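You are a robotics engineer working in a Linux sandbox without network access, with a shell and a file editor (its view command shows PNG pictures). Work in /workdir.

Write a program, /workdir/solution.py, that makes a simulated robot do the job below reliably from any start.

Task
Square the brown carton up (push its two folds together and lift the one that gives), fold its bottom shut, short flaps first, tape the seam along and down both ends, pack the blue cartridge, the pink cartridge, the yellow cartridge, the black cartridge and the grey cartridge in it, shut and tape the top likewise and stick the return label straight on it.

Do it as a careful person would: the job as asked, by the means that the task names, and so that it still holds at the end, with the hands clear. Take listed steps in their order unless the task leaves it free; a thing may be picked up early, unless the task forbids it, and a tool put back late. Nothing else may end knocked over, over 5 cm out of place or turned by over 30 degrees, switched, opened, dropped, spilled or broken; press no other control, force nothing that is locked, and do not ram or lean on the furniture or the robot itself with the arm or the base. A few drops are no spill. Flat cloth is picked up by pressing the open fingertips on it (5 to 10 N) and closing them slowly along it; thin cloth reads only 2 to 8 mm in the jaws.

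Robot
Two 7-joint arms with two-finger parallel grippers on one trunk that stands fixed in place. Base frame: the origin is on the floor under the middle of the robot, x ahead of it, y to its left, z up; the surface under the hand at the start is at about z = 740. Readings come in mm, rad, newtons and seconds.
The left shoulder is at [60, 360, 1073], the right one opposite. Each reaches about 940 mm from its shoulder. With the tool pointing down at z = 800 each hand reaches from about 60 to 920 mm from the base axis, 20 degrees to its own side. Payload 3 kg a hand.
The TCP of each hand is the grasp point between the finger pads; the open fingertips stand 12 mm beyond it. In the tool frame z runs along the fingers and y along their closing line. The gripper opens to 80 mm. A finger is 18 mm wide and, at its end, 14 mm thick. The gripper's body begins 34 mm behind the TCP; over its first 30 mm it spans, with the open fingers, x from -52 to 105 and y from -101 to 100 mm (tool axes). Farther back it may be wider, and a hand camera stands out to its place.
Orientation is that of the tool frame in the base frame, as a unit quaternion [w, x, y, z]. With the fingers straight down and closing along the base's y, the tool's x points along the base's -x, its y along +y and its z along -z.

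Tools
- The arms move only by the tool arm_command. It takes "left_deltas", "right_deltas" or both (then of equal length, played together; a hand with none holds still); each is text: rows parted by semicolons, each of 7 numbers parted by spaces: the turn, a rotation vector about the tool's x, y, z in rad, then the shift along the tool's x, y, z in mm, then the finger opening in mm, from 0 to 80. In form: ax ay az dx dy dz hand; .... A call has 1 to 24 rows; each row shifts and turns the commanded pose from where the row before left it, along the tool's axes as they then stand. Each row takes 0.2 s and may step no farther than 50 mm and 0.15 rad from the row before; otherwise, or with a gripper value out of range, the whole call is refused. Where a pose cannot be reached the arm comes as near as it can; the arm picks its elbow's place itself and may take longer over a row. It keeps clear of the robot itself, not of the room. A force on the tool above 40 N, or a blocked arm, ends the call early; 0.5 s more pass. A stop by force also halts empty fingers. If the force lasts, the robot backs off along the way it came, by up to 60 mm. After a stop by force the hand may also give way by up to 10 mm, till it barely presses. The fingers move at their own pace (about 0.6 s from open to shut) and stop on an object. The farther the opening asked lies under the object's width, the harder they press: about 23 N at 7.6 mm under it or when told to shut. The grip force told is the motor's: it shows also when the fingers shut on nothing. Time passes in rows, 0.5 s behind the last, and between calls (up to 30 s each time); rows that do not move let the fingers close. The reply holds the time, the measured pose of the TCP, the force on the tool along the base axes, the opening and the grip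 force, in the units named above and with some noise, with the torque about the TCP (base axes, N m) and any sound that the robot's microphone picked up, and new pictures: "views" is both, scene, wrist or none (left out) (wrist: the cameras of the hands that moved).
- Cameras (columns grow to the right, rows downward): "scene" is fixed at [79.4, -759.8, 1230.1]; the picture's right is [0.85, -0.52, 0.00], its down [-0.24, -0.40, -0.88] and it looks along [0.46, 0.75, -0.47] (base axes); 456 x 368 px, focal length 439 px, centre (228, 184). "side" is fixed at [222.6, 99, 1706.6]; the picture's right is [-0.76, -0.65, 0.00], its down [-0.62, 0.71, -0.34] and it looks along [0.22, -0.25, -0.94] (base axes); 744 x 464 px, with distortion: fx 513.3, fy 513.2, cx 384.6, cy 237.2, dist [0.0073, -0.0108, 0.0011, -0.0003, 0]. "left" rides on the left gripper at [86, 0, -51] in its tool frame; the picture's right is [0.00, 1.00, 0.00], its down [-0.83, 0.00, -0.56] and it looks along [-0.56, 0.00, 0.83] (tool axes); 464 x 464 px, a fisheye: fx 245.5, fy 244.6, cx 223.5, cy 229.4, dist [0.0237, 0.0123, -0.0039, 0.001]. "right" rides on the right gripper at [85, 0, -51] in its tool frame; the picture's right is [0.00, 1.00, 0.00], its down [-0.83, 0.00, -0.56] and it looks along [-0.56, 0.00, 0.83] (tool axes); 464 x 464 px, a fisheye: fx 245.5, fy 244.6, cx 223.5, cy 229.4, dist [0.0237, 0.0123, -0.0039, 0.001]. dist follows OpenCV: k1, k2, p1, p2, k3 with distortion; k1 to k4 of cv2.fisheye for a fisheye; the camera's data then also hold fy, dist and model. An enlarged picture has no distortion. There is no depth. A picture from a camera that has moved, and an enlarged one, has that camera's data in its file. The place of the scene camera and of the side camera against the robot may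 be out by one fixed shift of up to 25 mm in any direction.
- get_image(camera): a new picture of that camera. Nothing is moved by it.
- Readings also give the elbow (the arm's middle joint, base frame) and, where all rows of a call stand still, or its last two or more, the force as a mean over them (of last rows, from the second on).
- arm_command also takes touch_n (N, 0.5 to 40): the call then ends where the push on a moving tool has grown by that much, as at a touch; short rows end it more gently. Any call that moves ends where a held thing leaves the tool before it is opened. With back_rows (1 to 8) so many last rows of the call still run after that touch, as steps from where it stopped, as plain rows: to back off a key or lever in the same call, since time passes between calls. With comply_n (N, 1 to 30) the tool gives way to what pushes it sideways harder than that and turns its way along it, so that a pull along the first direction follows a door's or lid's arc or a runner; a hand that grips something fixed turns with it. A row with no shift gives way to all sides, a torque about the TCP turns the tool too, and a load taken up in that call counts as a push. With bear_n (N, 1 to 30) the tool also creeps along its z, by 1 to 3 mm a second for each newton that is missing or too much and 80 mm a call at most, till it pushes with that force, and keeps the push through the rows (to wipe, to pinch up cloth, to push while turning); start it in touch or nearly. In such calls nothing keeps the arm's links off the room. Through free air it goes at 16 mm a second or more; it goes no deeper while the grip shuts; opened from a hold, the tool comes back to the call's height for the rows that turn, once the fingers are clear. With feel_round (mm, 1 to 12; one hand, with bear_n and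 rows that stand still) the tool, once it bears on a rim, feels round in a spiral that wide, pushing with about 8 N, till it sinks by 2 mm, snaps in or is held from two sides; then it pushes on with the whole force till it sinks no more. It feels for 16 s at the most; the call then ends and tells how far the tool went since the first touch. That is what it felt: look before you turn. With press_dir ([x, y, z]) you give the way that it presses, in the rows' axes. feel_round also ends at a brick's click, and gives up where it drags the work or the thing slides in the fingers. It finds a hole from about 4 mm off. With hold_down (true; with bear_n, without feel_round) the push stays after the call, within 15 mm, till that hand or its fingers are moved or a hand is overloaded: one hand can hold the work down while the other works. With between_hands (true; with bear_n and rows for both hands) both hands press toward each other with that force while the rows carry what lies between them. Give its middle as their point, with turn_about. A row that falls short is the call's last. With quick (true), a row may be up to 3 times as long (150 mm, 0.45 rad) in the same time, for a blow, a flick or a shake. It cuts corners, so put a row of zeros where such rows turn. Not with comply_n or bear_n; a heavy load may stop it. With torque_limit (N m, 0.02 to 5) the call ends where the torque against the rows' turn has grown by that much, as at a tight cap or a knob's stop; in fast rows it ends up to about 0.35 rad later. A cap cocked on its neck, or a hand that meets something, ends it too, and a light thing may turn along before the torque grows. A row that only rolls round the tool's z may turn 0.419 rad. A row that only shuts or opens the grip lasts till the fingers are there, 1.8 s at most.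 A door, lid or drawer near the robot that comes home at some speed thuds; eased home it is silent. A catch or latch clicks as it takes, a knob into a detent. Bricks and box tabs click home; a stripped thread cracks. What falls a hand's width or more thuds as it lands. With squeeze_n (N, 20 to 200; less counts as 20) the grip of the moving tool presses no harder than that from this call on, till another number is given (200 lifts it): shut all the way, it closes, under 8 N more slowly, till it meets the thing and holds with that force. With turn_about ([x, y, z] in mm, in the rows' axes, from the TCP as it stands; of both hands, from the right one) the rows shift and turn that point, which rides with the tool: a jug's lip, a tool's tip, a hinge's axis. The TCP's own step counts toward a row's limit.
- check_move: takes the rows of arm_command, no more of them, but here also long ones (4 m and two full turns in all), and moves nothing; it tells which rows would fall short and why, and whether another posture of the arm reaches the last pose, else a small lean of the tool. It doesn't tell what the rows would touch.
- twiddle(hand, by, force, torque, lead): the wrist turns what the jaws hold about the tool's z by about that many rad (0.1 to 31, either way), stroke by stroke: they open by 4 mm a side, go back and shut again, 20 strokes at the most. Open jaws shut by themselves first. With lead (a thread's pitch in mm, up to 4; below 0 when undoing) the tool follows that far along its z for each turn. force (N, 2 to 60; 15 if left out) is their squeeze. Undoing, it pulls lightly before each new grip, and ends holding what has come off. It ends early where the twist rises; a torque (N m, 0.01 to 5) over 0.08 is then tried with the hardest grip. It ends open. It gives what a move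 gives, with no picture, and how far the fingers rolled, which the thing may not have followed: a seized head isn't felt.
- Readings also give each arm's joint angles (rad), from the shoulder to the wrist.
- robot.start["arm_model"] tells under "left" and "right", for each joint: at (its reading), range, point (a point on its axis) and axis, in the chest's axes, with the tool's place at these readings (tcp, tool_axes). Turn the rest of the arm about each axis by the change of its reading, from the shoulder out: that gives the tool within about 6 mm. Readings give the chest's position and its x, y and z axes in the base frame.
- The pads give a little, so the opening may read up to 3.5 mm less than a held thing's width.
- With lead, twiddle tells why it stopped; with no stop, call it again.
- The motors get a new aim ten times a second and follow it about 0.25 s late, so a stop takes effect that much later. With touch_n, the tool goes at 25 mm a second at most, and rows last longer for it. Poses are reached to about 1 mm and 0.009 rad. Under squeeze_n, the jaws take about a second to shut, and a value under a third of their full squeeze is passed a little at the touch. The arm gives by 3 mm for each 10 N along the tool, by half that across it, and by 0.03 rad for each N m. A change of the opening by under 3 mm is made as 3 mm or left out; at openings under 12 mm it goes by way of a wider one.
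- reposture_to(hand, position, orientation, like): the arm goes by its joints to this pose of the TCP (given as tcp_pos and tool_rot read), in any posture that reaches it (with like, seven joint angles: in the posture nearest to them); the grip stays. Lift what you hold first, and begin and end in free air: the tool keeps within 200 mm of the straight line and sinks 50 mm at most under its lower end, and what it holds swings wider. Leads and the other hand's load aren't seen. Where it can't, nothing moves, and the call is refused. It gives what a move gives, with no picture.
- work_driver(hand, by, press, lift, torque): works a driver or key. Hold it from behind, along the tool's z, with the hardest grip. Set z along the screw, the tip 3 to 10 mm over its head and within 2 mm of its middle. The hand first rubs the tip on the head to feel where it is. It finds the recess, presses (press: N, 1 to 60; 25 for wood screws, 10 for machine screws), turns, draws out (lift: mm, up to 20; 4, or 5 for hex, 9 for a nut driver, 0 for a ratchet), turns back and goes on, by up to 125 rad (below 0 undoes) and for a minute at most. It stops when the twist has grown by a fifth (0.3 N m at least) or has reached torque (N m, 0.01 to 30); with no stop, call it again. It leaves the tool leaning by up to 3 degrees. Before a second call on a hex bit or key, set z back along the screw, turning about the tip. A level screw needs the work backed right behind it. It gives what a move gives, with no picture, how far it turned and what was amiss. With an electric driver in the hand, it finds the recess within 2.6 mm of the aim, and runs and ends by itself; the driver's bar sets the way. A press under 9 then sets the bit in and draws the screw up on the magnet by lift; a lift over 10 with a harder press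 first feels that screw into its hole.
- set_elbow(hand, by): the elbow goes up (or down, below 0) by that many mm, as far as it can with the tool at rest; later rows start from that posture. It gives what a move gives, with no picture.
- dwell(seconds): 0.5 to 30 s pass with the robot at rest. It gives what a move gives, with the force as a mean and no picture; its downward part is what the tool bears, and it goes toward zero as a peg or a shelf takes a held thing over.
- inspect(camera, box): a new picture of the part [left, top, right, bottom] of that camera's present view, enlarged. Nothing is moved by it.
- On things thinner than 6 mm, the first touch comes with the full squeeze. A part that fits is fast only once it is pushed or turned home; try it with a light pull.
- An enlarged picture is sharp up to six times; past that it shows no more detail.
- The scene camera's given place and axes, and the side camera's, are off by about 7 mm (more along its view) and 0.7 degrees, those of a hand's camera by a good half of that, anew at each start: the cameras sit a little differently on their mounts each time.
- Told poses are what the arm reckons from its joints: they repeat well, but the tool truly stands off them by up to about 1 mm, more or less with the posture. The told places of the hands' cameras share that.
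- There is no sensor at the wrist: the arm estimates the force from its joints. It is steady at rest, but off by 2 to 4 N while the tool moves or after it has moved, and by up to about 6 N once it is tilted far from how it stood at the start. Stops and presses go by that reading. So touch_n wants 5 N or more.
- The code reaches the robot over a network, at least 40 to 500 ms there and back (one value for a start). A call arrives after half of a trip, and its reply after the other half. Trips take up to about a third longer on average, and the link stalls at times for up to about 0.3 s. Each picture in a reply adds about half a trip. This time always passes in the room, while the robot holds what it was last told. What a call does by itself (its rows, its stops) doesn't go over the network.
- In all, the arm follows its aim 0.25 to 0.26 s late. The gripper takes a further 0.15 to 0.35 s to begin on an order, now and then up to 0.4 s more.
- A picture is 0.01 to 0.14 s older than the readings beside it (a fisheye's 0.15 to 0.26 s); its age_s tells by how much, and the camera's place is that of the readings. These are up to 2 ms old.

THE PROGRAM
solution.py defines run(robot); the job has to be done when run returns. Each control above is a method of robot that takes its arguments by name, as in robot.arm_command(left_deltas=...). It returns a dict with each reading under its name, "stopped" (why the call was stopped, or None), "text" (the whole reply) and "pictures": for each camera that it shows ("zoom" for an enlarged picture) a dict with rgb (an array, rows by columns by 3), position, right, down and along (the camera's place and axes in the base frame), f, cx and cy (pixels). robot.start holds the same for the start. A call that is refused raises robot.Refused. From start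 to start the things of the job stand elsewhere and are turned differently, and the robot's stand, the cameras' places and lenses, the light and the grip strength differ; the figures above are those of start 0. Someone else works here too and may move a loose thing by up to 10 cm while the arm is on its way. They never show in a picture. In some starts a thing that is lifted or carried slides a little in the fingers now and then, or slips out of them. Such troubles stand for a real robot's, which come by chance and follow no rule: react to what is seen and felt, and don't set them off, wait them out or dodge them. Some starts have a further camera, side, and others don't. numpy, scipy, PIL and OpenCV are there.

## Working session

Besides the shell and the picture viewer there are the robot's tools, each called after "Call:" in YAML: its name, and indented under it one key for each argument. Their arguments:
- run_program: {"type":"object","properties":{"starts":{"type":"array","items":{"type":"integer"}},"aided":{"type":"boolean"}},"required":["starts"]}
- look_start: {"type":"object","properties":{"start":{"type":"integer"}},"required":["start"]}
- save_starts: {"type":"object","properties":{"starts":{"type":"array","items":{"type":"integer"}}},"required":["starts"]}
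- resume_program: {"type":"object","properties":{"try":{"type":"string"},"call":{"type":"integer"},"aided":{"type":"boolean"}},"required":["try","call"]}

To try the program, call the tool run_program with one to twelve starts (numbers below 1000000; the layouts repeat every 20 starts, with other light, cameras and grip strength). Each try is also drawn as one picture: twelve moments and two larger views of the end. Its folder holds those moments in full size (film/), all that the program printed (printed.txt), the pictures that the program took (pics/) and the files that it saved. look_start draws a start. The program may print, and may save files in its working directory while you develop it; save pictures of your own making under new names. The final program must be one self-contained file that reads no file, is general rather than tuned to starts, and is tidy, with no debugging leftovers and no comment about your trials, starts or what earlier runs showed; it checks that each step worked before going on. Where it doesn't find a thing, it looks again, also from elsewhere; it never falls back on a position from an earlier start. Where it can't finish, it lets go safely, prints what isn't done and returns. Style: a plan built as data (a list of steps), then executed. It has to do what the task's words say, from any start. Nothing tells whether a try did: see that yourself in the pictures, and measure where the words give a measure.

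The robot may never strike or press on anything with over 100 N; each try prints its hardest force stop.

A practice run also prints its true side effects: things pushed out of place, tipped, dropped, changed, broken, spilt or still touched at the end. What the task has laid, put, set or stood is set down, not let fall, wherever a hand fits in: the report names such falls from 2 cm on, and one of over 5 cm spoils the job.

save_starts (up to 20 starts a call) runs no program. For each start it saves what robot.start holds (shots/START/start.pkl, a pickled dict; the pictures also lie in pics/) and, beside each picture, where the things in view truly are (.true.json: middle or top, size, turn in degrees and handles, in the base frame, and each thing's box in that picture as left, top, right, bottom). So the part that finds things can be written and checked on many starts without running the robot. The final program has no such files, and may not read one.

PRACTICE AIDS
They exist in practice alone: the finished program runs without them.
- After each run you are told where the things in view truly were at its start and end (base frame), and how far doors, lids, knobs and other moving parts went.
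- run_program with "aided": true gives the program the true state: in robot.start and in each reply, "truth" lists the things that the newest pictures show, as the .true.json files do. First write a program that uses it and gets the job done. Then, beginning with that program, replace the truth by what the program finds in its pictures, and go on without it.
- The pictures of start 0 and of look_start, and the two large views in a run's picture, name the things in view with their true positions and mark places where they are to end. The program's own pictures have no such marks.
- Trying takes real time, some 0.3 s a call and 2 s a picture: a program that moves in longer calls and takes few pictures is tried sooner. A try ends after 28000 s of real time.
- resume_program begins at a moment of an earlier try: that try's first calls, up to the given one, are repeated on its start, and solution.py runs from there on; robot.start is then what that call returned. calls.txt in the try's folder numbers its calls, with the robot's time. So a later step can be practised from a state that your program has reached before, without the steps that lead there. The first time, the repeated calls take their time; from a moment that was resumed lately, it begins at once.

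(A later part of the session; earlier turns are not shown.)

```bash
cd /workdir; sed -n 331,608p src/c_eyes.py
```

```text
def gun_shape(gun):
    hub = [gun.at(122 + 36.3 * cos(angle), 26.5 + 36.3 * sin(angle), TABLE + 54) for angle in range(0, 360, 15)]
    return [standing(gun.shifted(-1.3, -0.4), 128, 21, TABLE + 18, TABLE + 43).corners(), np.array(hub)]


def overturned_gun_shape(gun):
    hub = [gun.at(122 + 36.3 * cos(angle), -27 - 36.3 * sin(angle), TABLE + 54) for angle in range(25, 160, 10)]
    return [standing(gun.shifted(-8), 108, 21, TABLE + 10, TABLE + 36).corners(), np.array(hub)]


def feeder_block(feeder):
    return standing(feeder, 120, 118, TABLE, LABEL_HEIGHT - 3)


def cartridge_shape(place):
    return [standing(place, *CARTRIDGE[:2], TABLE, TABLE + CARTRIDGE[2]).corners()]


def cartridge_marks():
    """Points on a cartridge's edges as (point, direction, normal, normal), and on its paint as (point, normal)."""
    edges, paint = [], []
    for (along, out, aside), s, t in itertools.product(itertools.permutations((X, Y, Z)), (-1, 1), (-1, 1)):
        for share in (-0.36, -0.12, 0.12, 0.36):
            spot, normal = along * share + (out * s + aside * t) / 2, out * s
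            if out.argmax() < aside.argmax():
                edges.append((spot * CARTRIDGE, along * CARTRIDGE, normal, aside * t))
            if out is Y:
                edges.append((STICKER[0] + spot * STICKER[1], along * STICKER[1] * 0.6, normal, normal))
            if normal[2] > 0 and abs(share) < 0.2:
                edges.append((CHIP[0] + spot * CHIP[1], along * 40, normal, normal))
            if abs(share) < 0.2:
                paint.append(((spot + along * share) * CARTRIDGE - 3 * aside * t, normal * (along @ CARTRIDGE)))
    return (np.float32(marks).transpose(1, 0, 2) for marks in (edges, paint))


EDGES, PAINT = cartridge_marks()
RESTING = np.eye(3), turn(X, 90), turn(Y, 90)
FLIPS = np.array([np.eye(3)] * 9 + [turn(axis, 180) for axis in (X, Y, Z)])
POLISHING = (3.5, 42, 24, 6), (2, 20, 30, 8), (1, 8, 40, 10), (0.6, 5, 60, 8)    # blur, poses kept, tries, rounds


class Sketch(Chart):
    """A chart that also holds the edges, as complex numbers that turn twice as fast as the edges do."""

    def __init__(self, view, colour, place, half):
        super().__init__(view, colour, place, TABLE + 30, half, 1)
        light = cv2.GaussianBlur(np.log(self.rgb + 0.15), None, 0.8)
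        edges = -((np.gradient(light, axis=0) + 1j * np.gradient(light, axis=1)) ** 2).mean(-1)
        contrast = np.sqrt(np.abs(edges)) + 1e-6
        edges *= self.clear / contrast / (contrast + 0.03)
        layers = np.float32(np.dstack([edges.real, edges.imag, self.mask, self.clear]))
        self.layers = {blur: cv2.GaussianBlur(layers, None, blur) for blur, *_ in POLISHING}

    def cast(self, points):
        rays = points - np.float32(self.p)
        origin = np.float32(self.p - self.corner)
        return origin[:2] - rays[..., :2] * (origin[2] / rays[..., 2:])

    def read(self, spots, blur):
        return np.moveaxis(cv2.remap(self.layers[blur], spots[..., ::-1].copy(), None, cv2.INTER_LINEAR), -1, 0)

    def support(self, p, R, blur):
        """For a stack of cartridge poses: the edges found, the edges in sight, the paint found, the paint in sight."""
        p, back, eye = p[:, None], R.transpose(0, 2, 1), (np.float32(self.p) - p[:, None]) @ R
        points = p + EDGES[0] @ back
        spots = self.cast(points)
        along = (self.cast(points + 0.01 * EDGES[1] @ back) - spots).view(np.complex64)[..., 0]
        length = np.abs(along) * (np.maximum(*(((eye - EDGES[0]) * normal).sum(-1) for normal in EDGES[2:])) > 10)
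        real, imaginary, _, clear = self.read(spots, blur)
        edge = ((real + 1j * imaginary) * (np.conj(along) / (np.abs(along) + 1e-9)) ** 2).real
        area = np.maximum(((eye - PAINT[0]) * PAINT[1]).sum(-1), 0) / 6000
        paint = self.read(self.cast(p + PAINT[0] @ back), blur)[2:]
        return np.array([edge * length, clear * length]).sum(-1), (paint * area).sum(-1)


# ------------------------------------------------------------------ finding the things

def match_carton(views, guesses, spot):
    """How well the best of the guessed states of the carton can be made to fit the views, and that fit."""
    results = []
    for guess in guesses:
        level = guess.rim - 30 if guess.rim else TABLE + 8 + WIDTH / 2 * sin(guess.shear)
        coarse, fine = ([Chart(view, brown, spot, level, 340, mm) for view in views] for mm in (5, 2))
        carton = guess.centred(search(coarse, lambda middle: guess.centred(middle).shape(),
                                      spot, guess.place.yaw + np.arange(-48, 49, 8)))
        spread = [50, 50, 20] + [6] * (len(carton.numbers()) - 3)
        for charts, blurs in ((coarse, (15, 7)), (fine, (3, 1.5))):
            carton = carton.with_numbers(fit(charts, lambda numbers: guess.with_numbers(numbers).shape(),
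                                             carton.numbers(), spread, blurs))
        results.append((np.mean([chart.agreement(carton.shape()) for chart in fine]), carton))
    return max(results, key=lambda result: result[0])


def rough_place(views, colour, shape, centre, z, reach, yaws):
    return search([Chart(view, colour, centre, z, reach, 4) for view in views], shape, centre, yaws)


def match_gun(views, spot, shape):
    gun = rough_place(views, green, shape, spot, TABLE + 44, 320, range(-180, 180, 8))
    chart = Chart(views[-1], green, gun.shifted(50), TABLE + 44, 170, 1)
    gun = Place(*fit([chart], lambda numbers: shape(Place(*numbers)), gun, [50, 50, 20]))
    return gun if chart.agreement(shape(gun)) > 0.6 else None


def gun_droop(view, hand):
    """How far the gun has turned between the fingers: its butt then nears the camera and looks wider."""
    width = 0.1
    for side in (-1, 1):
        points = np.array([[hand.point((x, side * y, -13)) for y in np.arange(0.1, 30, 0.2)] for x in (66, 70, 74)])
        r, g, _ = shares(view.sample(points)[0])
        width += np.minimum.accumulate(soft(g - r, 0.04, 0.12), 1).sum(1).mean() * 0.2
    return np.degrees(np.arctan2(40 * (1 - HANDLE / width), 70))


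def match_cartridge(views, colour, spot, reach, others=()):
    """The cartridge of a colour that stands, lies or leans within reach of a spot, or None."""
    sketches = [Sketch(view, INKS[colour], spot, reach + 130) for view in views]

    def rate(p, R, blur):
        shape, p, R = p.shape[:-1], np.float32(p.reshape(-1, 3)), np.float32(R.reshape(-1, 3, 3))
        edge, paint = sum(np.array(sketch.support(p, R, blur)) for sketch in sketches)
        tilt = np.degrees(np.arccos(np.minimum(1, np.abs(R[:, 2]).max(1))))
        afloat = np.abs(p[:, 2] - np.abs(R[:, 2]) @ CARTRIDGE / 2 - TABLE - 3)
        score = edge[0] / (edge[1] + 5) * (0.3 + paint[0] / (paint[1] + 2))
        score *= 1 - 0.06 * soft(tilt, 0, 8) - 0.02 * np.sqrt(np.maximum(0, afloat - 2))
        for other in others:
            score *= soft(np.linalg.norm(p - other.p, axis=1), 14, 22)
        return score.reshape(shape)

    starts = []
    for rest in RESTING:
        points = grid(spot, TABLE + 5 + np.abs(rest[2]) @ CARTRIDGE / 2, reach, 6)
        turns = [turn(Z, yaw) @ rest for yaw in range(0, 180, 12)]
        scores = np.array([rate(points, np.tile(R, (points.size // 3, 1, 1)), POLISHING[0][0]) for R in turns])
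        best = np.float32(scores.max(0))
        peaks = sorted(zip(*np.nonzero(best == cv2.dilate(best, np.ones((3, 3))))), key=lambda peak: -best[peak])
        starts += [(points[peak], turns[scores.argmax(0)[peak]]) for peak in peaks[:14]]
    p, R = (np.array(part) for part in zip(*starts))
    random = np.random.default_rng(0)
    for blur, kept, tries, rounds in POLISHING:
        best = np.argsort(-rate(p, R, blur))[:kept]
        p, R = p[best], R[best]
        for _ in range(rounds):
            shifts, swings = random.normal(size=(2, tries, len(p), 3)) * random.random((tries, len(p), 1)) * blur
            turns = Rotation.from_rotvec(swings.reshape(-1, 3) / 20).as_matrix().reshape(tries, -1, 3, 3)
            p, R = np.r_[[p], p + 1.2 * shifts], np.r_[[R], turns @ R @ random.choice(FLIPS, (tries, len(R)))]
            scores = rate(p, R, blur)
            best = scores.argmax(0), np.arange(scores.shape[1])
            p, R, score = p[best], R[best], scores[best]
    return Block(p[score.argmax()], R[score.argmax()], CARTRIDGE) if score.max() > 0.45 else None


def match_label(views, spot, z=LABEL_HEIGHT):
    for reach, mm, swings in ((120, 2, np.arange(-45, 46, 3)), (6, 0.5, np.arange(-3, 3.1, 0.5))):
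        contrast, spot = max(rectangle(view, spot, reach, LABEL, z, mm, spot.yaw + swings) for view in views)
    return spot if contrast > 0.6 else None


def contents(views, box, colour):
    """How much of a colour the views show in the open carton, in square cm."""
    points = grid(box, TABLE + 35, 90, 2)[:, 12:-12]
    return np.mean([INKS[colour](view.sample(points)[0]).sum() * 0.04 for view in views])


def tape_contrasts(views, box, rim):
    """How well the tape stands out from the card beside it, stretch by stretch of the seam and the end walls."""
    stretches = {'the seam at %d mm' % u: (box.at(u, 0, rim + CARD / 2), box.u, views.values())
                 for u in range(-99, 100, 18)}
    for hand, side in SIDE.items():
        for depth in (14, 32):
            spot = box.at(side * (LENGTH / 2 + CARD), 0, rim + CARD - depth)
            stretches['the %s end %d mm down' % (hand, depth)] = spot, Z, [views[hand]]
    across = np.arange(-50, 51, 2)
    strip, card = (np.abs(across) > 5) & (np.abs(across) < 19), np.abs(across) > 31
    contrasts = {}
    for name, (spot, along, seeing) in stretches.items():
        points = spot + np.linspace(-2, 2, 5)[:, None, None] * along + across[None, :, None] * box.w
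        lights = [np.log(view.sample(points)[0].mean(0) + 0.05) for view in seeing]
        contrasts[name] = max(np.linalg.norm(np.median(light[strip], 0) - np.median(light[card], 0))
                              for light in lights)
    return contrasts


# ------------------------------------------------------------------ looking

def looking(place, back, height, dip=10):
    """An open hand whose camera looks along a place's yaw from behind and above it, and dip degrees over it."""
    tilt = np.degrees(np.arctan2(back, height)) + dip - CAMERA_TILT
    return pose_with(CAMERA, place.at(-back, 0, TABLE + height), leaning(-place.u, tilt, -place.u), 80)


def from_above(hand, spot):
    """Three looks straight down from round a spot, with the hand just higher than the open carton."""
    spot = spot._replace(yaw=-SIDE[hand] * np.interp(spot.x, [400, 800], [45, 125]))
    return [looking(spot.shifted(u, w), 0, 292, 0) for u, w in ((-10, -80), (90, 0), (-10, 80))]


def surroundings(place, step):
    """Where to look for a thing that is no longer at its place."""
    return [place] + [Place(place.x + x * step, place.y + y * step, place.yaw)
                      for x, y in ((0, -1), (0, 1), (1, 0), (-1, 0))]


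class Eyes:
    """Finds the things with the hands' cameras."""

    def __init__(self, robot, arms):
        self.robot, self.arms = robot, arms
        self.mounts = {hand: np.zeros(6) for hand in HANDS}
        self.whites = {hand: np.ones(3) for hand in HANDS}
        self.views = {}

    def view(self, hand):
        picture = self.robot.get_image(camera=hand)['pictures'][hand]
        return View(picture, self.arms.width(hand), self.mounts[hand], self.whites[hand])

    def look(self, **poses):
        self.arms.bring(**{hand: [pose] for hand, pose in poses.items()})
        self.arms.move(**{hand: self.arms.within_reach(hand, pose) for hand, pose in poses.items()}, slack=60)
        return {hand: self.view(hand) for hand in poses}

    def survey(self):
        """Look over the table from four sides, and learn from that how the cameras sit and see."""
        self.mounts = {hand: np.zeros(6) for hand in HANDS}
        self.whites = {hand: np.ones(3) for hand in HANDS}
        rounds = [self.look(left=looking(Place(600, 100, yaw), back, height, 0),
                            right=looking(Place(600, -300, yaw), back, height, 0))
                  for yaw, back, height in ((50, 280, 450), (0, 280, 500), (-50, 280, 450), (0, 20, 480))]
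        views = {hand: [pair[hand] for pair in rounds] for hand in HANDS}
        self.mounts = find_mounts(views, {hand: self.arms.pose(hand) for hand in HANDS})
        self.whites = {hand: white_of(views[hand][-1]) for hand in HANDS}
        return {hand: [View(view.picture, 80, self.mounts[hand], self.whites[hand]) for view in views[hand]]
                for hand in HANDS}

    def from_side(self, hand, spot):
        """A look across a spot from the hand's own side, as steep as the arm can reach."""
        for more in range(0, 300, 30):
            pose = looking(spot._replace(yaw=90 * SIDE[hand] - 15), 230 + more, 510 - more / 3)
            if self.arms.within_reach(hand, pose) is pose:
                break
        return pose

    def carton(self, guesses):
        """The carton, seen from its left and its right, in the one of the guessed states that fits best."""
        spots = surroundings(guesses[0].middle, 120)
        for _ in range(6):
            spot = spots.pop(0)
            self.views = self.look(**{hand: self.from_side(hand, spot) for hand in HANDS})
            agreement, carton = match_carton(self.views.values(), guesses, spot)
            if agreement > 0.45 and carton.middle.distance(spot) < 45:
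                return carton
            if agreement > 0.3 and carton.middle.distance(spot) >= 45:
                spots.insert(0, carton.middle)
            if not spots:
                break
        raise Trouble('the carton is not to be seen as it should be')

    def scan(self, hand, poses):
        poses = [self.arms.within_reach(hand, pose) for pose in poses]
        self.arms.bring(**{hand: poses})
        views = []
        for pose in poses:
            self.arms.move(**{hand: pose}, slack=60)
            views.append(self.view(hand))
        return views

    def find(self, name, hand, guess, poses_for, match, near=15):
        """Hover over a thing till it is seen where it was expected; look round for it if it is gone."""
        spots = surroundings(guess, 110)
        for _ in range(8):
            require(spots, 'the %s is not to be seen' % name)
            spot = spots.pop(0)
            place = match(self.scan(hand, poses_for(spot)), spot)
            if place and place.near(spot, near, 10):
                return place
            if place:
                spots.insert(0, place)
        raise Trouble('the %s does not stay in its place' % name)
```

```bash
cd /workdir; cat src/d_poses.py src/f_run.py src/z_dev.py
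```

```text
# ------------------------------------------------------------------ where the hands go

def pressing_flat(flat, lift):
    """Fingertips of both hands on top of the flat carton."""
    return {hand: tips_on(flat.at(110 * side, 0, TABLE + 11.3 + 1.3 * side + lift),
                          leaning(side * flat.u, 20 + 5 * side, -flat.u), 60, Z) for hand, side in SIDE.items()}


def fold_line(angle):
    """Where along the flat carton its rising fold is kept while it opens."""
    return (LENGTH + WIDTH) / 2 + np.interp(angle, [35, 60], [0, 20])


def backstop(flat, angle, squeeze):
    """The left hand against the fold that stays on the table."""
    tilt = np.interp(angle, [41, 85], [0, 33])
    u = fold_line(angle) - LENGTH - WIDTH * cos(angle) + squeeze
    height = TABLE + np.interp(angle, [28, 40], [2, 4.5]) + 18 * sin(tilt)
    return pose_with((-9, 0, TIP), flat.at(u, 0, height), leaning(-flat.u, tilt, -flat.u), 50)


def between_folds(flat, angle, squeeze):
    """Both hands against the two folds of the carton, which is opened to an angle."""
    fold = flat.at(fold_line(angle) - squeeze / 2, 0, TABLE + 9 + WIDTH * sin(angle))
    return {'left': backstop(flat, angle, squeeze / 2), 'right': pose_with((-9, 0, 0), fold, axes(-Z, flat.u), 50)}


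def astride_fold(flat, crease, angle, press, grip=16):
    """The right fingers astride the raised fold, whose wall is hinged at u = crease."""
    steep = np.interp(angle, [25, 55], [72, 60])
    inset = 16 / sin(steep) if angle < steep else 16 * (sin(steep) + cos(steep) * cos(angle) / sin(angle))
    u = crease + (WIDTH - press) * cos(angle) + CARD * sin(angle) - inset
    roof = flat.at(u, 0, TABLE + 2 * CARD + (WIDTH - press) * sin(angle))
    return pose_with((0, grip / 2, TIP), roof, leaning(flat.u, 90 - steep, -flat.w), grip)


def standing_up(tube, angle, goal, hand, skew):
    """A pinch on the upper bottom flap of the lying carton, and the way that stands it up at goal."""
    side = SIDE[hand]
    ahead = tube.w * cos(skew) - side * tube.u * sin(skew)
    flap = tube.at(WIDTH * cos(angle) + 50 * side, 10 - DEPTH / 2 - FLAP, TABLE + 1.5 * CARD + WIDTH * sin(angle))
    pinch = Pose(flap, axes(ahead, side * tube.u), 0)
    middle = tube.shifted(WIDTH / 2 * cos(angle))
    path = []
    for share in np.linspace(0, 1, 13):
        place, pitch = middle.toward(goal, share), 90 * share
        R = turn(Z, place.yaw - tube.yaw) @ turn(tube.u, -pitch)
        height = TABLE + 15 + (CARD + WIDTH / 2) * cos(pitch) + (DEPTH / 2 + FLAP) * sin(pitch)
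        offset = pinch.p - middle.at(z=TABLE + CARD + WIDTH / 2)
        path.append(Pose(place.at(z=height) + R @ offset, R @ pinch.R, 0))
    return pinch, path


def on_flap(hinge, inward, x, angle, reach, tilt, grip, face=1, gap=0):
    """The inner fingertip on the outer (face 1) or inner (face -1) side of a flap that leans inward by angle."""
    R = leaning(-inward, tilt, x)
    inner = np.sign(R[:, 1] @ inward)
    along = inward * sin(angle) + Z * cos(angle)
    normal = face * (Z * sin(angle) - inward * cos(angle))
    if face > 0 and angle < -tilt:
        edge = hinge + along * FLAP + normal * CARD / 2 - inward * gap
        return pose_with((0, inner * (grip / 2 + FINGER), TIP - 15), edge, R, grip)
    clear = (CARD if face > 0 else 0) + FINGER / 2 * abs(R[:, 1] @ normal) + gap
    return pose_with((0, inner * (grip + FINGER) / 2, TIP), hinge + along * reach + normal * clear, R, grip)


def on_short_flaps(box, rim, shear, angle, gap=0):
    across = box.w * sin(shear) + box.u * cos(shear)
    reach, tilt = np.interp(angle, [90, 130], [50, 42]), np.interp(angle, [110, 152], [25, 15])
    return {hand: on_flap(box.at(side * LENGTH / 2, 0, rim - SHORT_DROP), -side * np.cross(across, Z), -across,
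                          angle, reach, tilt, 80, gap=gap) for hand, side in SIDE.items()}


def on_long_flaps(box, rim, angle, gap=0):
    reach = np.interp(angle, [-15, 20, 70], [60, 48, 40])
    tilt, grip = np.interp(angle, [-20, 15], [15, 35]), np.interp(angle, [-70, -25], [10, 80])
    return {hand: on_flap(box.at(0, side * WIDTH / 2, rim), -side * box.w, side * box.u,
                          angle, reach, tilt, grip, gap=gap) for hand, side in SIDE.items()}


def inside_long_flaps(box, rim, angle, gap=0):
    tilt, grip = np.interp(angle, [-70, -30], [15, 25]), np.interp(angle, [-90, -30], [40, 80])
    return {hand: on_flap(box.at(0, side * WIDTH / 2, rim), -side * box.w, side * box.u,
                          angle, 55, tilt, grip, face=-1, gap=gap) for hand, side in SIDE.items()}


def squeezing(box, height, gap, ends, tilt):
    """Both hands against the end walls or the long walls of the carton."""
    across, half = (box.u, LENGTH / 2) if ends else (box.w, WIDTH / 2)
    return {hand: tips_on(box.at(z=height) + side * across * (half + CARD + gap),
                          leaning(side * across, tilt, side * across), 60, side * across)
            for hand, side in SIDE.items()}


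def rolling(box, height, gap, pitch, roll):
    """Both hands against the end walls, pitched down from level and rolled about the carton's length."""
    poses = {}
    for hand, side in SIDE.items():
        out = side * box.u
        R = turn(box.u, roll) @ leaning(out, 90 - pitch, out * sin(pitch) - Z * cos(pitch))
        poses[hand] = tips_on(box.at(side * (LENGTH / 2 + CARD + gap), 0, height), R, 60, out)
    return poses


def holding_down(box, rim, angle):
    """The left fingertips on the nearer long flap, clear of the seam."""
    spot = box.at(0, 22 * sin(angle) - CARD * cos(angle) - WIDTH / 2, rim + 22 * cos(angle) + CARD * sin(angle))
    return tips_on(spot, leaning(-box.w, 55, Z), 70, Z)


ROLLER = np.array([223.0, -32.0, 29.0])     # in the gun's frame: from the handle's middle, on the table
END = LENGTH / 2 + CARD + 12                # along the carton, where the roller's middle is as it touches an end wall
GUN_OUTLINE = (120, 25, 52), (-61, 0, 10), (223, -32, 12)      # circles round its roll, its butt and its roller
GUN_GRASP = Pose(np.array([54.0, 0.0, 30.0]), axes(-Z, -X), 0)


def gun_lying(place, grasp, lift=0):
    """The right hand on the gun that lies on the table."""
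    R = turn(Z, place.yaw)
    return Pose(place.at(z=TABLE + lift) + R @ grasp.p, R @ grasp.R, 0)


def on_butt(place, a, height, lean):
    """The right hand near the butt of a gun that points along a place, leaning toward its head."""
    return Pose(place.at(a, 0, TABLE + height), leaning(place.u, lean, -place.u), 0)


def tipping_gun(home):
    """The way on which a gun that hangs by its butt is swung past upright and laid down on its other side."""
    back = home.shifted(yaw=180)
    arc = [on_butt(back, 305 * cos(angle) - 255, 30 * cos(angle) + 292 * sin(angle), 15 + angle * 0.4)
           for angle in sweep(78, 2, 8)]
    return [on_butt(back, -190, 310, -10), on_butt(back, -190, 310, 46), *arc]


def gun_working(box, rim, grasp, along, height, lean, aside=0, bank=0):
    """The right hand with the gun's roller over the seam, its handle leaning ahead."""
    R = turn(box.u, bank) @ turn(box.w, lean) @ axes(box.w, -Z)
    return Pose(box.at(along, aside, rim + CARD + height) + R @ (grasp.p - ROLLER), R @ grasp.R, 0)


def hand_outline(pose):
    """Points on the outside of a hand: fingertips, fingers, body, drive, camera and wrist."""
    finger = pose.grip / 2 + np.array([0, 0.5, 1]) * FINGER
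    parts = (((-9, 0, 9), finger, (TIP, 0)), ((-9, 9), finger[2:] + 10, (-22,)), ((-20, 20), range(1, 102, 20), (-34,)),
             ((-52,), (16,), (-44, -78)), ((90, 105), (13,), (-47, -66)), ((-45, 45), (0, 30), (-100, -150, -200)))
    points = np.array([point for part in parts for point in itertools.product(*part)])
    return pose.p + np.r_[points, points * [1, -1, 1]] @ pose.R.T


def cartridge_pinches(cartridge):
    """Pinches on the corners of a cartridge, each with its drawbacks. With a slant, its other end hangs low."""
    slants = {27: 0, 36: 1, 45: 2, 54: 3, 18: 4, 9: 6, 0: 7}
    for (closing, other), s, t, slant in itertools.product(((1, 2), (2, 1)), (-1, 1), (-1, 1), slants):
        along, down = cartridge.R[:, 0] * s, cartridge.R[:, other] * t
        R = axes(down * cos(slant) + along * sin(slant), along * cos(slant) - down * sin(slant))
        p = cartridge.p - (along * CARTRIDGE[0] + down * CARTRIDGE[other]) / 2 + R @ (15 * sin(45 - slant) + 1, 0, 6)
        if -R[2, 2] > cos(50) and (cartridge.p - p) @ R[:, 2] > 10:
            for room in (18, 13, 8):
                yield Pose(p, R, CARTRIDGE[closing] + room), slants[slant] + 4 * closing - room / 5 - along[1] / 2


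def in_carton(box, hand, held, w, lift=0, grip=0):
    """A hand as deep in the open carton as it fits with the cartridge that is given in its frame."""
    height = max(TABLE + 75, FLOOR + 1 + held.corners()[:, 2].max())
    u = np.clip(9 - held.p[0], -45, -7)
    return Pose(box.at(SIDE[hand] * u, w, height + lift), axes(-Z, SIDE[hand] * box.u), grip)


def label_pinch(label, back, lift, grip):
    """The left fingers at the end of the label that stands out of its feeder."""
    return Pose(label.at(-46 - back, 0, TABLE + 78 + lift), leaning(-label.u, 30, -label.w), grip)


def laying(spot, back, lift, grip=0):
    """The left fingertips with the label's end, behind and above the spot that its middle is to lie on."""
    return pose_with(TIP * Z, spot.at(-back, 0, RIM_UPRIGHT + CARD + lift), leaning(-spot.u, 45, -spot.w), grip)


DAB = 5, 2.5, 0.5, -1.5, -3.5, -3.5, 5      # heights of the fingertips in one gentle press


def dabbing(spot, u, lift, grip=30):
    """The right fingertips on the label."""
    return tips_on(spot.at(u, 0, RIM_UPRIGHT + CARD + lift), leaning(spot.u, 25, spot.u), grip, Z)




def carry_out(job, plan, index=0):
    """Go through the plan; after trouble let go and take it up again. Returns the steps that are not done."""
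    failures, skipped = Counter(), []
    while index < len(plan):
        step = plan[index]
        try:
            step.action(job, *step.arguments)
            index += 1
        except (Trouble, job.arms.robot.Refused) as trouble:
            print('Could not %s: %s' % (step.name, trouble))
            failures[index] += 1
            for _ in range(3):
                try:
                    job.let_go()
                    break
                except (Trouble, job.arms.robot.Refused) as trouble:
                    print('While letting go: %s' % trouble)
            if failures[index] < ATTEMPTS:
                index -= step.back
            elif step.needed:
                break
            else:
                skipped.append(step)
                index += 1
    return skipped + plan[index:]


def run(robot):
    left = carry_out(Job(robot), PLAN)
    print('Not done: ' + '; '.join(step.name for step in left) if left else 'The carton is packed, taped and labelled.')


# ---- dev harness
import pickle, base64, traceback, zlib
np.set_printoptions(precision=1, suppress=True, linewidth=200)
LOG = []
class Counting:
    def __init__(s, robot, n): s._r, s.n = robot, n; s.start = dict(robot.start); s.Refused = robot.Refused; s.th = {}; s.peak = {}; s.t = 0
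    def __getattr__(s, name):
        f = getattr(s._r, name)
        def g(**k):
            s.n += 1
            try: r = f(**k)
            except s.Refused as e:
                s.n -= 1; print('   refused', s.n, name, k.get('hand'), np.round(k.get('position', 0)), str(e)[:40]); raise
            for p in r.get('pictures', {}).values(): p['n'] = s.n
            s.th.update({t['name'].replace('brown carton ', ''): dict(t, n=s.n) for t in r.get('truth', [])})
            s.t = r.get('time_s', s.t)
            if name in ('arm_command', 'reposture_to'):
                hs = [h for h in HANDS if h + '_deltas' in k or k.get('hand') == h]
                big = max(np.linalg.norm(r[h + '_wrist_force']) for h in hs)
                if DEV.get('v', 0) > 2:
                    t = {t['name'].replace('brown carton ', ''): t for t in s._r.get_image(camera='scene')['truth']}; s.n += 1
                    print('      T', t.get('brown carton', {}).get('centre'), t.get('brown carton', {}).get('tilt'), [(n[:2], v['now']) for n, v in t.items() if 'wall' in n][:1])
                if DEV.get('v', 0) > 1 or DEV.get('v') and big > 4 or r['stopped'] and 'as much as' not in r['stopped']:
                    print('  ', s.n, *['%s %s F%s g%.1f' % (h[0], np.round(r[h + '_tcp_pos']).astype(int), np.round(r[h + '_wrist_force']).astype(int), r[h + '_grip_width']) for h in hs], (r['stopped'] or '')[:110])
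            return r
        return g
    def fresh(s, k=2): return {n: t for n, t in s.th.items() if t['n'] > s.n - k}
def plain(o):
    if isinstance(o, tuple) and hasattr(o, '_fields'): return ('__nt', type(o).__name__, [plain(x) for x in o])
    if isinstance(o, dict): return {k: plain(v) for k, v in o.items()}
    if isinstance(o, (list, tuple)): return type(o)(plain(x) for x in o)
    return o
def rich(o):
    if isinstance(o, tuple) and len(o) == 3 and isinstance(o[0], str) and o[0] == '__nt': return globals()[o[1]](*[rich(x) for x in o[2]])
    if isinstance(o, dict): return {k: rich(v) for k, v in o.items()}
    if isinstance(o, (list, tuple)): return type(o)(rich(x) for x in o)
    return o
def snapshot(job, robot):
    keep = lambda o: {k: v for k, v in vars(o).items() if k not in ('arms', 'eyes', 'robot', 'views', 'seen', 'put_back')}
    return zlib.compress(pickle.dumps(plain((robot.n, keep(job), keep(job.eyes), job.arms.aim, {k: v for k, v in job.arms.reading.items() if k not in ('pictures', 'text', 'truth', 'arm_model')}, robot.start['arm_model'], job.seen is job.arms.reading))))
def carton_error(c, t):
    if 'brown carton' not in t: return ''
    f = t['brown carton']; P = Place(*f['centre'][:2], c.place.yaw + wrap(f['yaw'] - c.place.yaw, 180))
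    now = lambda n: '%.0f' % t[n]['now'] if n in t and 'now' in t[n] else '?'
    if c.rim:
        if 'back wall' not in t: return 'no back wall'
        P = Place(*(np.array(f['centre']) + t['back wall']['centre'])[:2] / 2, P.yaw); k = 'bottom' if c.rim > 880 else 'top'
        flaps = ' '.join(now('%s %s flap' % (n, k)) for n in ('front', 'back', 'left', 'right'))
    else: flaps = ''
    d = c.place.at() - P.at()
    return 'err %.1f %.1f %.1f | wall %s %s' % (d @ P.u, d @ P.w, c.place.yaw - P.yaw, now('left wall'), flaps)
def spy(robot, job):
    G = globals()
    def wrapped(name, report):
        f = G[name]
        def g(*a):
            r = f(*a); t = robot.fresh(); views = [x for x in a if isinstance(x, View)] or [v for x in a if hasattr(x, '__iter__') and not isinstance(x, (str, tuple)) for v in (x.values() if isinstance(x, dict) else x) if isinstance(v, View)]
            LOG.append(plain((name, [(v.picture['n'], v.opening) for v in views], [x for x in a if isinstance(x, (str, float, Place, list)) and not (isinstance(x, list) and x and isinstance(x[0], View))], r, t)))
            m = report(r, t, *a)
            if m: print('   ', robot.n, m)
            return r
        G[name] = g
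    def off(p, t, name, f):
        if not p: return 'NOT FOUND' + (' (%s)' % t[name]['centre'] if name in t else '')
        if name not in t: return '(%.0f %.0f %.0f)' % p
        T = f(Place(*t[name]['centre'][:2], t[name]['yaw'])); d = p.at() - T.at()
        return '(%.0f %.0f %.0f) err %.1f %.1f %.1f' % (*p, d @ T.u, d @ T.w, wrap(p.yaw - T.yaw, 180))
    wrapped('match_carton', lambda r, t, *a: 'carton %.2f (%.0f %.0f %.0f) s%.0f ' % (r[0], *r[1].place, r[1].shear) + ('L%.0f %.0f S%.0f %.0f ' % (r[1].near, r[1].far, r[1].left, r[1].right) if r[1].rim else '') + carton_error(r[1], t))
    wrapped('match_gun', lambda r, t, v, s, f: ('gun ' if f is gun_shape else 'OVERTURNED ') + off(r, t, 'green tape gun', lambda p: p.shifted(-84.7, -17 if f is gun_shape else 17)))
    def cart(r, t, v, c, spot, reach, *a):
        T = t.get(c + ' cartridge')
        if not r: return c + ' NOT FOUND %s' % (T and T['centre'])
        if reach != 90 and T and np.linalg.norm(r.p - T['centre']) < 6: return None
        return '%s %s tilt %.0f err %s' % (c, r.p.round(), np.degrees(np.arccos(min(1, abs(r.R[2, 2])))), T and r.p - T['centre'])
    wrapped('match_cartridge', cart)
    wrapped('match_label', lambda r, t, *a: 'label ' + off(r, t, 'return label', lambda p: p.shifted(yaw=90)))
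    def inside(r, t, v, b, c):
        if c not in job.shown: return None
        d = {k: np.array(t[k + ' cartridge']['centre']) - b.at() for k in COLOURS if k + ' cartridge' in t}
        return 'contents %s %.0f ' % (c, r - job.shown[c]) + ' '.join('%s(%.0f %.0f%s)' % (k[:3], x @ b.u, x @ b.w, ' z%.0f' % x[2] if abs(x[2] - 767) > 2 else '') for k, x in d.items() if np.hypot(*x[:2]) < 120)
    wrapped('contents', inside)
    wrapped('tape_contrasts', lambda r, t, *a: 'tape ' + ' '.join('%.0f' % (v * 10) for v in r.values()))
    def droop(r, t, v, P):
        g = t.get('green tape gun')
        if not g or 'handles' not in g: return 'droop %.1f' % r
        c, h = ((np.array(x) - P.p) @ P.R for x in (g['centre'], g['handles'][0]))
        return 'droop %.1f true %.1f c %s grasp %.1f' % (r, np.degrees((c[2] - h[2]) / 93), c, job.grasp.p[0])
    wrapped('gun_droop', droop)
def run(robot):
    robot = Counting(robot, 0); first = DEV.get('first', 0)
    if DEV.get('state'):
        robot.n, js, es, aim, reading, model, seen = rich(pickle.loads(zlib.decompress(base64.b64decode(DEV['state']))))
        robot.start.update(reading); robot.start['arm_model'] = model; robot.start.setdefault('chest position', [0, 0, 1073.])
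    job = Job(robot); spy(robot, job)
    if DEV.get('state'):
        vars(job).update(js); vars(job.eyes).update(es); job.arms.aim = aim; job.seen = job.arms.reading if seen else None
    class Stop(BaseException): pass
    def logged(i, step):
        def action(job, *a):
            import os
            k = 0
            while os.path.exists('state_%d%s.bin' % (i, 'abcdefghijklmnopqrstuvwxyz'[k - 1] if k else '')): k += 1
            open('state_%d%s.bin' % (i, 'abcdefghijklmnopqrstuvwxyz'[k - 1] if k else ''), 'wb').write(snapshot(job, robot))
            pickle.dump((LOG, job.eyes.mounts, job.eyes.whites), open('log.pkl', 'wb'))
            if i > DEV.get('last', 99): raise Stop
            DEV['step'] = step.action.__name__
            print('#%d %s @%d t%d' % (i, step.action.__name__, robot.n, robot.t))
            try: step.action(job, *a)
            except (Trouble, robot.Refused) as e:
                print('FAILED', robot.n, [(f.name, f.lineno) for f in traceback.extract_tb(e.__traceback__)][1:3]); DEV['fails'] = DEV.get('fails', []) + [(i, str(e)[:50])]
                if len(DEV['fails']) > DEV.get('f', 4): print(e); raise Stop
                raise
        return step._replace(action=action)
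    try: left = carry_out(job, [logged(i, s) for i, s in enumerate(PLAN)], first); print('LEFT', len(left))
    except Stop: pass
    except Exception: print(traceback.format_exc()[-900:])
    pickle.dump((LOG, job.eyes.mounts, job.eyes.whites), open('log.pkl', 'wb'))
    if 'extra' in globals(): extra(job, robot)
    if DEV.get('quiet', 1): print(' ' * 2000 + '\nEND t%d' % robot.t, DEV.get('fails', ''))

def look_at(robot, cam, p, zoom=5):
    c = robot.start.get('pictures', {}).get(cam) or DEV.setdefault(cam + 'pic', None) or robot.get_image(camera=cam)['pictures'][cam]
    DEV[cam + 'pic'] = c
    d = np.array(p) - c['position']; z = d @ c['along']; u = c['cx'] + c['f'] * (d @ c['right']) / z; v = c['cy'] + c['f'] * (d @ c['down']) / z
    H, W = c['rgb'].shape[:2]; w, h = W / zoom / 2, H / zoom / 2
    u, v = np.clip(u, w + 1, W - w - 1), np.clip(v, h + 1, H - h - 1)
    return robot.inspect(camera=cam, box=[int(u - w), int(v - h), int(u + w), int(v + h)])
```

```bash
cd /workdir; sed -n 1,300p src/e_job.py
```

```text
# ------------------------------------------------------------------ the job

class Job:
    """The steps of the job. Each looks before it acts and checks afterwards; each may be tried again."""

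    def __init__(self, robot):
        self.arms = Arms(robot)
        self.eyes = Eyes(robot, self.arms)
        self.carton = None          # as it was seen last
        self.seen = None            # the arms' reading at that time
        self.hopes = []             # what it may have become since
        self.put_back = None        # how to get rid of what a hand holds
        self.gun_home = None        # where the gun was first taken from
        self.overturned = False     # whether it lies on its wrong side
        self.grasp = GUN_GRASP      # the right hand in the gun's frame
        self.loose = {}             # the cartridges that are still to be packed, by colour
        self.shown = {}             # how much of each colour the carton showed before that cartridge was taken
        self.misses = []            # pinches that did not work
        self.rows = {-1: 0, 1: 0}   # widths of the cartridges along the two long walls
        self.gap = {-1: WIDTH / 2, 1: WIDTH / 2}        # how far the room between them reaches toward each wall

    def look(self):
        if self.seen is not self.arms.reading:
            self.carton = self.eyes.carton([*self.hopes, self.carton])
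            self.seen, self.hopes = self.arms.reading, []
        return self.carton

    def let_go(self):
        """Set down what is held and take both hands up and away."""
        arms = self.arms
        put_back, self.put_back = self.put_back, None
        if put_back:
            put_back()
        for hand in HANDS:
            if arms.aim[hand].grip < 12:
                arms.grip(hand, arms.width(hand) + 14)
        arms.rise(*HANDS)
        arms.park(*HANDS)

    def part_hands(self):
        left, right = (self.arms.aim[hand] for hand in HANDS)
        apart = 22 * unit((left.p - right.p) * [1, 1, 0])
        self.arms.move(left=left.moved(apart), right=right.moved(-apart), step=6, slack=30)

    def find_gun(self, guess):
        """Find the gun and see which of its sides is up."""
        def match(views, spot):
            gun = match_gun(views, spot, gun_shape)
            self.overturned = not gun
            return gun or match_gun(views, spot, overturned_gun_shape)

        self.gun = self.eyes.find('tape gun', 'right', guess, lambda gun: [gun_lying(gun, GUN_GRASP, 170).opened(80)],
                                  match)

    def note_cartridge(self, views, colour, spot, reach):
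        others = [other for name, other in self.loose.items() if other and name != colour]
        cartridge = match_cartridge(views, colour, spot, reach, others)
        self.loose[colour] = cartridge or self.loose[colour]
        return cartridge and Place(*cartridge.p[:2], 0)

    def find_cartridge(self, colour):
        """Find a cartridge, and see how those next to it lie."""
        def match(views, spot):
            for name, other in self.loose.items():
                if name != colour and other and spot.distance(Place(*other.p)) < 95:
                    self.note_cartridge(views, name, Place(*other.p[:2], 0), 30)
            return self.note_cartridge(views, colour, spot, 90)

        guess = Place(*self.loose[colour].p[:2], 0) if self.loose[colour] else self.tray
        self.eyes.find(colour + ' cartridge', self.packer, guess,
                       lambda spot: from_above(self.packer, spot), match, near=45)

    def survey(self):
        views = self.eyes.survey()
        flat = Carton(Place(550, -250, -90), None, 1, 0, 0, 0, 0)
        middle = rough_place(views['right'][1::2], brown, lambda place: flat.centred(place).shape(),
                             flat.place, TABLE + 8, 420, range(-180, 0, 6))
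        self.carton = flat.centred(middle)
        self.feeder = rough_place(views['left'], navy, lambda place: [feeder_block(place).corners()],
                                  Place(550, 200, 0), TABLE + 50, 320, range(-45, 45, 6))
        bright = [rough_place(views['left'][-1:], ink, cartridge_shape, Place(550, 50, 0), TABLE + 40, 320,
                              range(-180, 0, 15)) for ink in (blue, pink, yellow)]
        self.tray = Place(*np.median(bright, 0)[:2], 0)
        self.loose = dict.fromkeys(COLOURS)
        row = [self.note_cartridge(views['left'][1::2], colour, self.tray, 200) for colour in COLOURS]
        require(sum(map(bool, row)) > 2, 'the cartridges are not to be seen')
        beside = Place(middle.x, middle.y - 330, 0)
        self.gun = match_gun(views['right'][-1:], beside, gun_shape)
        if not self.gun:
            self.find_gun(beside)
        self.left_limit = min(place.y for place in row if place) - 58
        self.right_limit = max(self.gun.at(u, w)[1] + radius for u, w, radius in GUN_OUTLINE)
        edge = table_edge(views['right'][-1], middle)
        spot = max(edge.x + 135, 435), self.left_limit - 240
        self.spot = Place(*spot, 0.6 * yaw_of(spot) - 90)
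        self.packer = 'left' if self.spot.distance(Place(*self.arms.shoulder('left'))) < 750 else 'right'

    def centre_flat(self):
        arms, flat = self.arms, self.look().middle
        goal = Place(self.spot.x, (self.left_limit + self.right_limit) / 2 + 5, -90)
        self.hopes = [self.carton.centred(goal)]
        way = [pressing_flat(flat.toward(goal, share), -2.5) for share in np.linspace(0, 1, 6)]
        arms.approach(**by_hand([pressing_flat(flat, 15), *way]))
        arms.move(**way[0], step=4, hold=2)
        arms.move(**by_hand(way[1:]), step=15, swing=0.05)
        arms.move(**pressing_flat(goal, 60))
        require(self.look().middle.near(goal, 12, 6), 'the flat carton did not slide along')

    def square(self):
        arms, flat = self.arms, self.look().place.shifted(WIDTH / 2)
        if self.carton.shear > 15:
            return
        self.hopes = [self.carton._replace(shear=30).centred(flat)]
        squeezes = {2: 23, 7: 23, 12: 20, 20: 14, 30: 10, 40: 7, 50: 6, 60: 5, 70: 5, 80: 5}
        opening = [between_folds(flat, angle, squeeze) for angle, squeeze in squeezes.items()]
        arms.approach(**by_hand([between_folds(flat, 2, -13), *opening]))
        self.put_back = self.part_hands
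        arms.move(**opening[0], step=3, hold=2)
        arms.move(**opening[1], step=2, hold=1)
        arms.move(**by_hand(opening[2:]), step=6, hold=2)
        arms.move(**by_hand([between_folds(flat, angle, 0) for angle in (70, 60, 50, 40, 32, 25)]), step=10)
        self.put_back = None
        arms.move(**between_folds(flat, 25, -16))
        require(self.look().shear > 15, 'the fold did not give')

    def overfold(self):
        """Fold the walls well past square, since the card springs back."""
        arms, tube = self.arms, self.look()
        if tube.shear > 72:
            return

        def crease(angle):
            return fold_line(angle) - WIDTH * cos(angle)

        flat, low = tube.place.shifted(LENGTH / 2 - crease(tube.shear)), tube.shear - 5
        self.hopes = [tube._replace(place=flat.shifted(crease(85) + 10 - LENGTH / 2), shear=82)]
        rising = [{'left': backstop(flat, angle, 0), 'right': astride_fold(flat, crease(angle), angle, 0)}
                  for angle in sweep(low, 85, 8)]
        presses = {92: 4.5, 100: 5.5, 110: 6, 120: 4, 128: 2, 135: 0}
        over = [astride_fold(flat, crease(85), angle, press) for angle, press in presses.items()]
        presses = {120: 1, 110: 3, 100: 4, 90: 4, 84: 1}
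        back = [astride_fold(flat, crease(85) + 10, angle, press) for angle, press in presses.items()]
        start = {'left': backstop(flat, low, -10),
                 'right': astride_fold(flat, crease(low), low, 0, 45)}
        arms.approach(left=[start['left'].moved(Z * 40), rising[-1]['left']], right=[start['right'].moved(Z * 50), *over])
        arms.move(**start, step=10)
        arms.move(**by_hand(rising[:1] * 3))
        arms.move(**by_hand(rising), step=5, hold=1)
        arms.move(right=astride_fold(flat, crease(85), 85, 5), step=3, hold=1)
        arms.shift(flat.u * -12, 'left', step=4)
        arms.shift(flat.u * -110 + Z * 200, 'left')
        arms.move(right=over, step=5)
        arms.wait(4)
        arms.move(right=back, step=6, hold=2)
        arms.shift(Z * 15 + flat.u * 8, 'right', step=3)
        require(self.look().shear > 72, 'the walls sprang back')

    def stand_up(self):
        if self.look().rim:
            return
        self.slide_to(Place(self.spot.x, min(-210, self.left_limit - 140), -90))
        arms, tube = self.arms, self.carton
        goal = self.spot if self.packer == 'left' else tube.middle
        self.hopes = [tube._replace(place=goal, rim=RIM_INVERTED)]
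        pinch, way = standing_up(tube.place, tube.shear, goal, 'left', 20)
        ready = pinch.moved(-45 * pinch.R[:, 2]).opened(40)

        def set_down():
            arms.shift(Z * -40, 'left', step=3, touch=6)
            arms.grip('left', 30)
            arms.shift(-30 * arms.aim['left'].R[:, 2], 'left')

        arms.park('right')
        arms.approach(left=[ready, *way])
        self.put_back = set_down
        arms.move(left=pinch.opened(40), step=12)
        require(1.5 < arms.grip('left', 0) < 6, 'the flap is not between the fingers')
        arms.move(left=way, step=25, swing=0.1)
        self.put_back = None
        set_down()
        require(self.look().rim, 'the carton does not stand')

    def fold_short(self):
        self.slide_to(self.spot)
        arms, (box, rim, shear) = self.arms, self.carton[:3]
        self.hopes = [self.carton.with_flaps(short=88)]
        way = [on_short_flaps(box, rim, np.interp(angle, [30, 90], [shear, 90]), angle) for angle in sweep(0, 156, 8)]
        arms.approach(**by_hand([on_short_flaps(box, rim, shear, 0, gap=20), *way]))
        arms.move(**by_hand(way), step=8)
        arms.wait(6)
        arms.move(**by_hand(way[:7:-1]), step=12)
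        carton = self.look()
        require(min(carton.left, carton.right) > 40, 'a short flap stands up again')

    def fold_long(self):
        self.slide_to(self.spot)
        arms, carton = self.arms, self.carton
        box, rim, start = carton.place, carton.rim, min(carton.near, carton.far)
        self.hopes = [carton.with_flaps(long=38)]
        way = [on_long_flaps(box, rim, angle) for angle in sweep(start, 99, 8)]
        arms.approach(**by_hand([on_long_flaps(box, rim, start, gap=15), *way]))
        arms.move(**by_hand(way), step=7)
        arms.wait(10)
        arms.move(**by_hand([on_long_flaps(box, rim, angle) for angle in sweep(90, 15, 10)]), step=12)
        carton = self.look()
        require(min(carton.near, carton.far) > 22, 'a long flap stands up again')

    def taping_place(self):
        """Where the carton has to stand for the right arm to run the gun over it and down both ends."""
        place = self.spot._replace(y=np.clip(-330, self.right_limit + 140, self.left_limit - 140))
        offset = place.at() - self.arms.shoulder('right')
        swing = np.interp(np.hypot(*offset[:2]), [370, 430, 480, 530, 580], [125, 116, 107, 85, 65])
        return place._replace(yaw=yaw_of(offset) + swing - 270)

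    def slide_to(self, goal):
        """Slide and turn the carton on the table between both hands, unless it is there already."""
        arms, carton = self.arms, self.look()
        if carton.middle.near(goal, 22, 7):
            return
        self.hopes = [carton.centred(goal)]
        height = carton.rim - 26 if carton.rim else TABLE + CARD + 0.8 * WIDTH * sin(carton.shear)
        offset = 0 if carton.rim else 0.3 * WIDTH * cos(carton.shear)
        places = [carton.middle.toward(goal, share).shifted(offset) for share in np.linspace(0, 1, 9)]
        flaps = {True: min(carton.left, carton.right), False: min(carton.near, carton.far)}
        tilts = {ends: 42 if carton.rim and angle < 25 else 15 for ends, angle in flaps.items()
                 if ends or carton.rim and angle > 25}
        ways = {ends: [squeezing(place, height, -2.5, ends, tilt) for place in places] for ends, tilt in tilts.items()}
        ends = min(ways, key=lambda ends: arms.strain(**by_hand(ways[ends][::4])))
        arms.approach(**by_hand([squeezing(places[0], height, 18, ends, tilts[ends]), *ways[ends]]))
        self.put_back = self.part_hands
        arms.move(**ways[ends][0], step=5, hold=2)
        arms.move(**by_hand(ways[ends]), step=20, swing=0.1, hold=2)
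        self.put_back = None
        arms.move(**squeezing(places[-1], height, 20, ends, tilts[ends]), step=6)
        require(self.look().middle.near(goal, 22, 7), 'the carton did not slide along')

    def close_on_handle(self, grasp):
        arms = self.arms
        arms.move(right=grasp.moved(Z * 50).opened(45))
        require(not arms.move(right=grasp.opened(45), step=5, touch=8), 'the fingers met the gun on their way down')
        require(17 < arms.grip('right', 0) < 26, 'the handle is not between the fingers')

    def release_handle(self):
        arms = self.arms
        arms.shift(Z * -35, 'right', step=3, touch=6)
        arms.grip('right', 45)
        arms.shift(Z * 50, 'right', step=15)

    def turn_gun_over(self):
        arms, way = self.arms, tipping_gun(self.gun_home)

        def lay():
            if arms.grip('right', 0) > 10:
                arms.approach(self.carton.rim + 330, right=way)
                arms.move(right=way[1:], step=12, swing=0.08)
                self.release_handle()

        self.close_on_handle(on_butt(self.gun, -42, 20, -10))
        self.put_back = lay
        arms.shift(Z * 280, 'right', step=12, slack=60)
        lay()
        self.put_back = None
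        self.find_gun(self.gun_home)
        require(not self.overturned, 'the gun still lies on its wrong side')

    def pick_gun_up(self):
        arms = self.arms
        arms.park('left')
        self.find_gun(self.gun)
        self.gun_home = self.gun_home or self.gun
        if self.overturned:
            self.turn_gun_over()
        self.close_on_handle(gun_lying(self.gun, GUN_GRASP))
        self.put_back, self.grasp = self.lay_gun_down, GUN_GRASP
        arms.shift(Z * 30, 'right', step=8)
        arms.rise('right')
        require(self.gun_sits_well(), 'the gun has slipped')

    def take_gun(self):
        self.slide_to(self.taping_place())
        self.pick_gun_up()

    def gun_sits_well(self):
        """Note how the gun has turned between the fingers, and tell whether it can still be worked."""
        droop = np.clip(gun_droop(self.eyes.view('right'), self.arms.pose('right')), -10, 22)
        self.grasp = self.grasp._replace(R=leaning(-X, droop, -X))
        return 17 < self.arms.width('right') < 26 and -10 < droop < 14

    def tape(self):
        """Shut the long flaps and tape them together, then run the tape up one end, along and down the other."""
        arms, carton = self.arms, self.carton
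        box, rim, start = carton.place, carton.rim, min(carton.near, carton.far, 74)
        self.hopes = [carton.with_flaps(short=90, long=90)]

        def poses(stations):
            return [gun_working(box, rim, self.grasp, *station) for station in stations]

        def run(*stations, step, swing=0.14):
            arms.move(right=poses(stations), step=step, swing=swing, hold=2)
            require(17 < arms.width('right') < 27, 'the gun has turned in the fingers')
```

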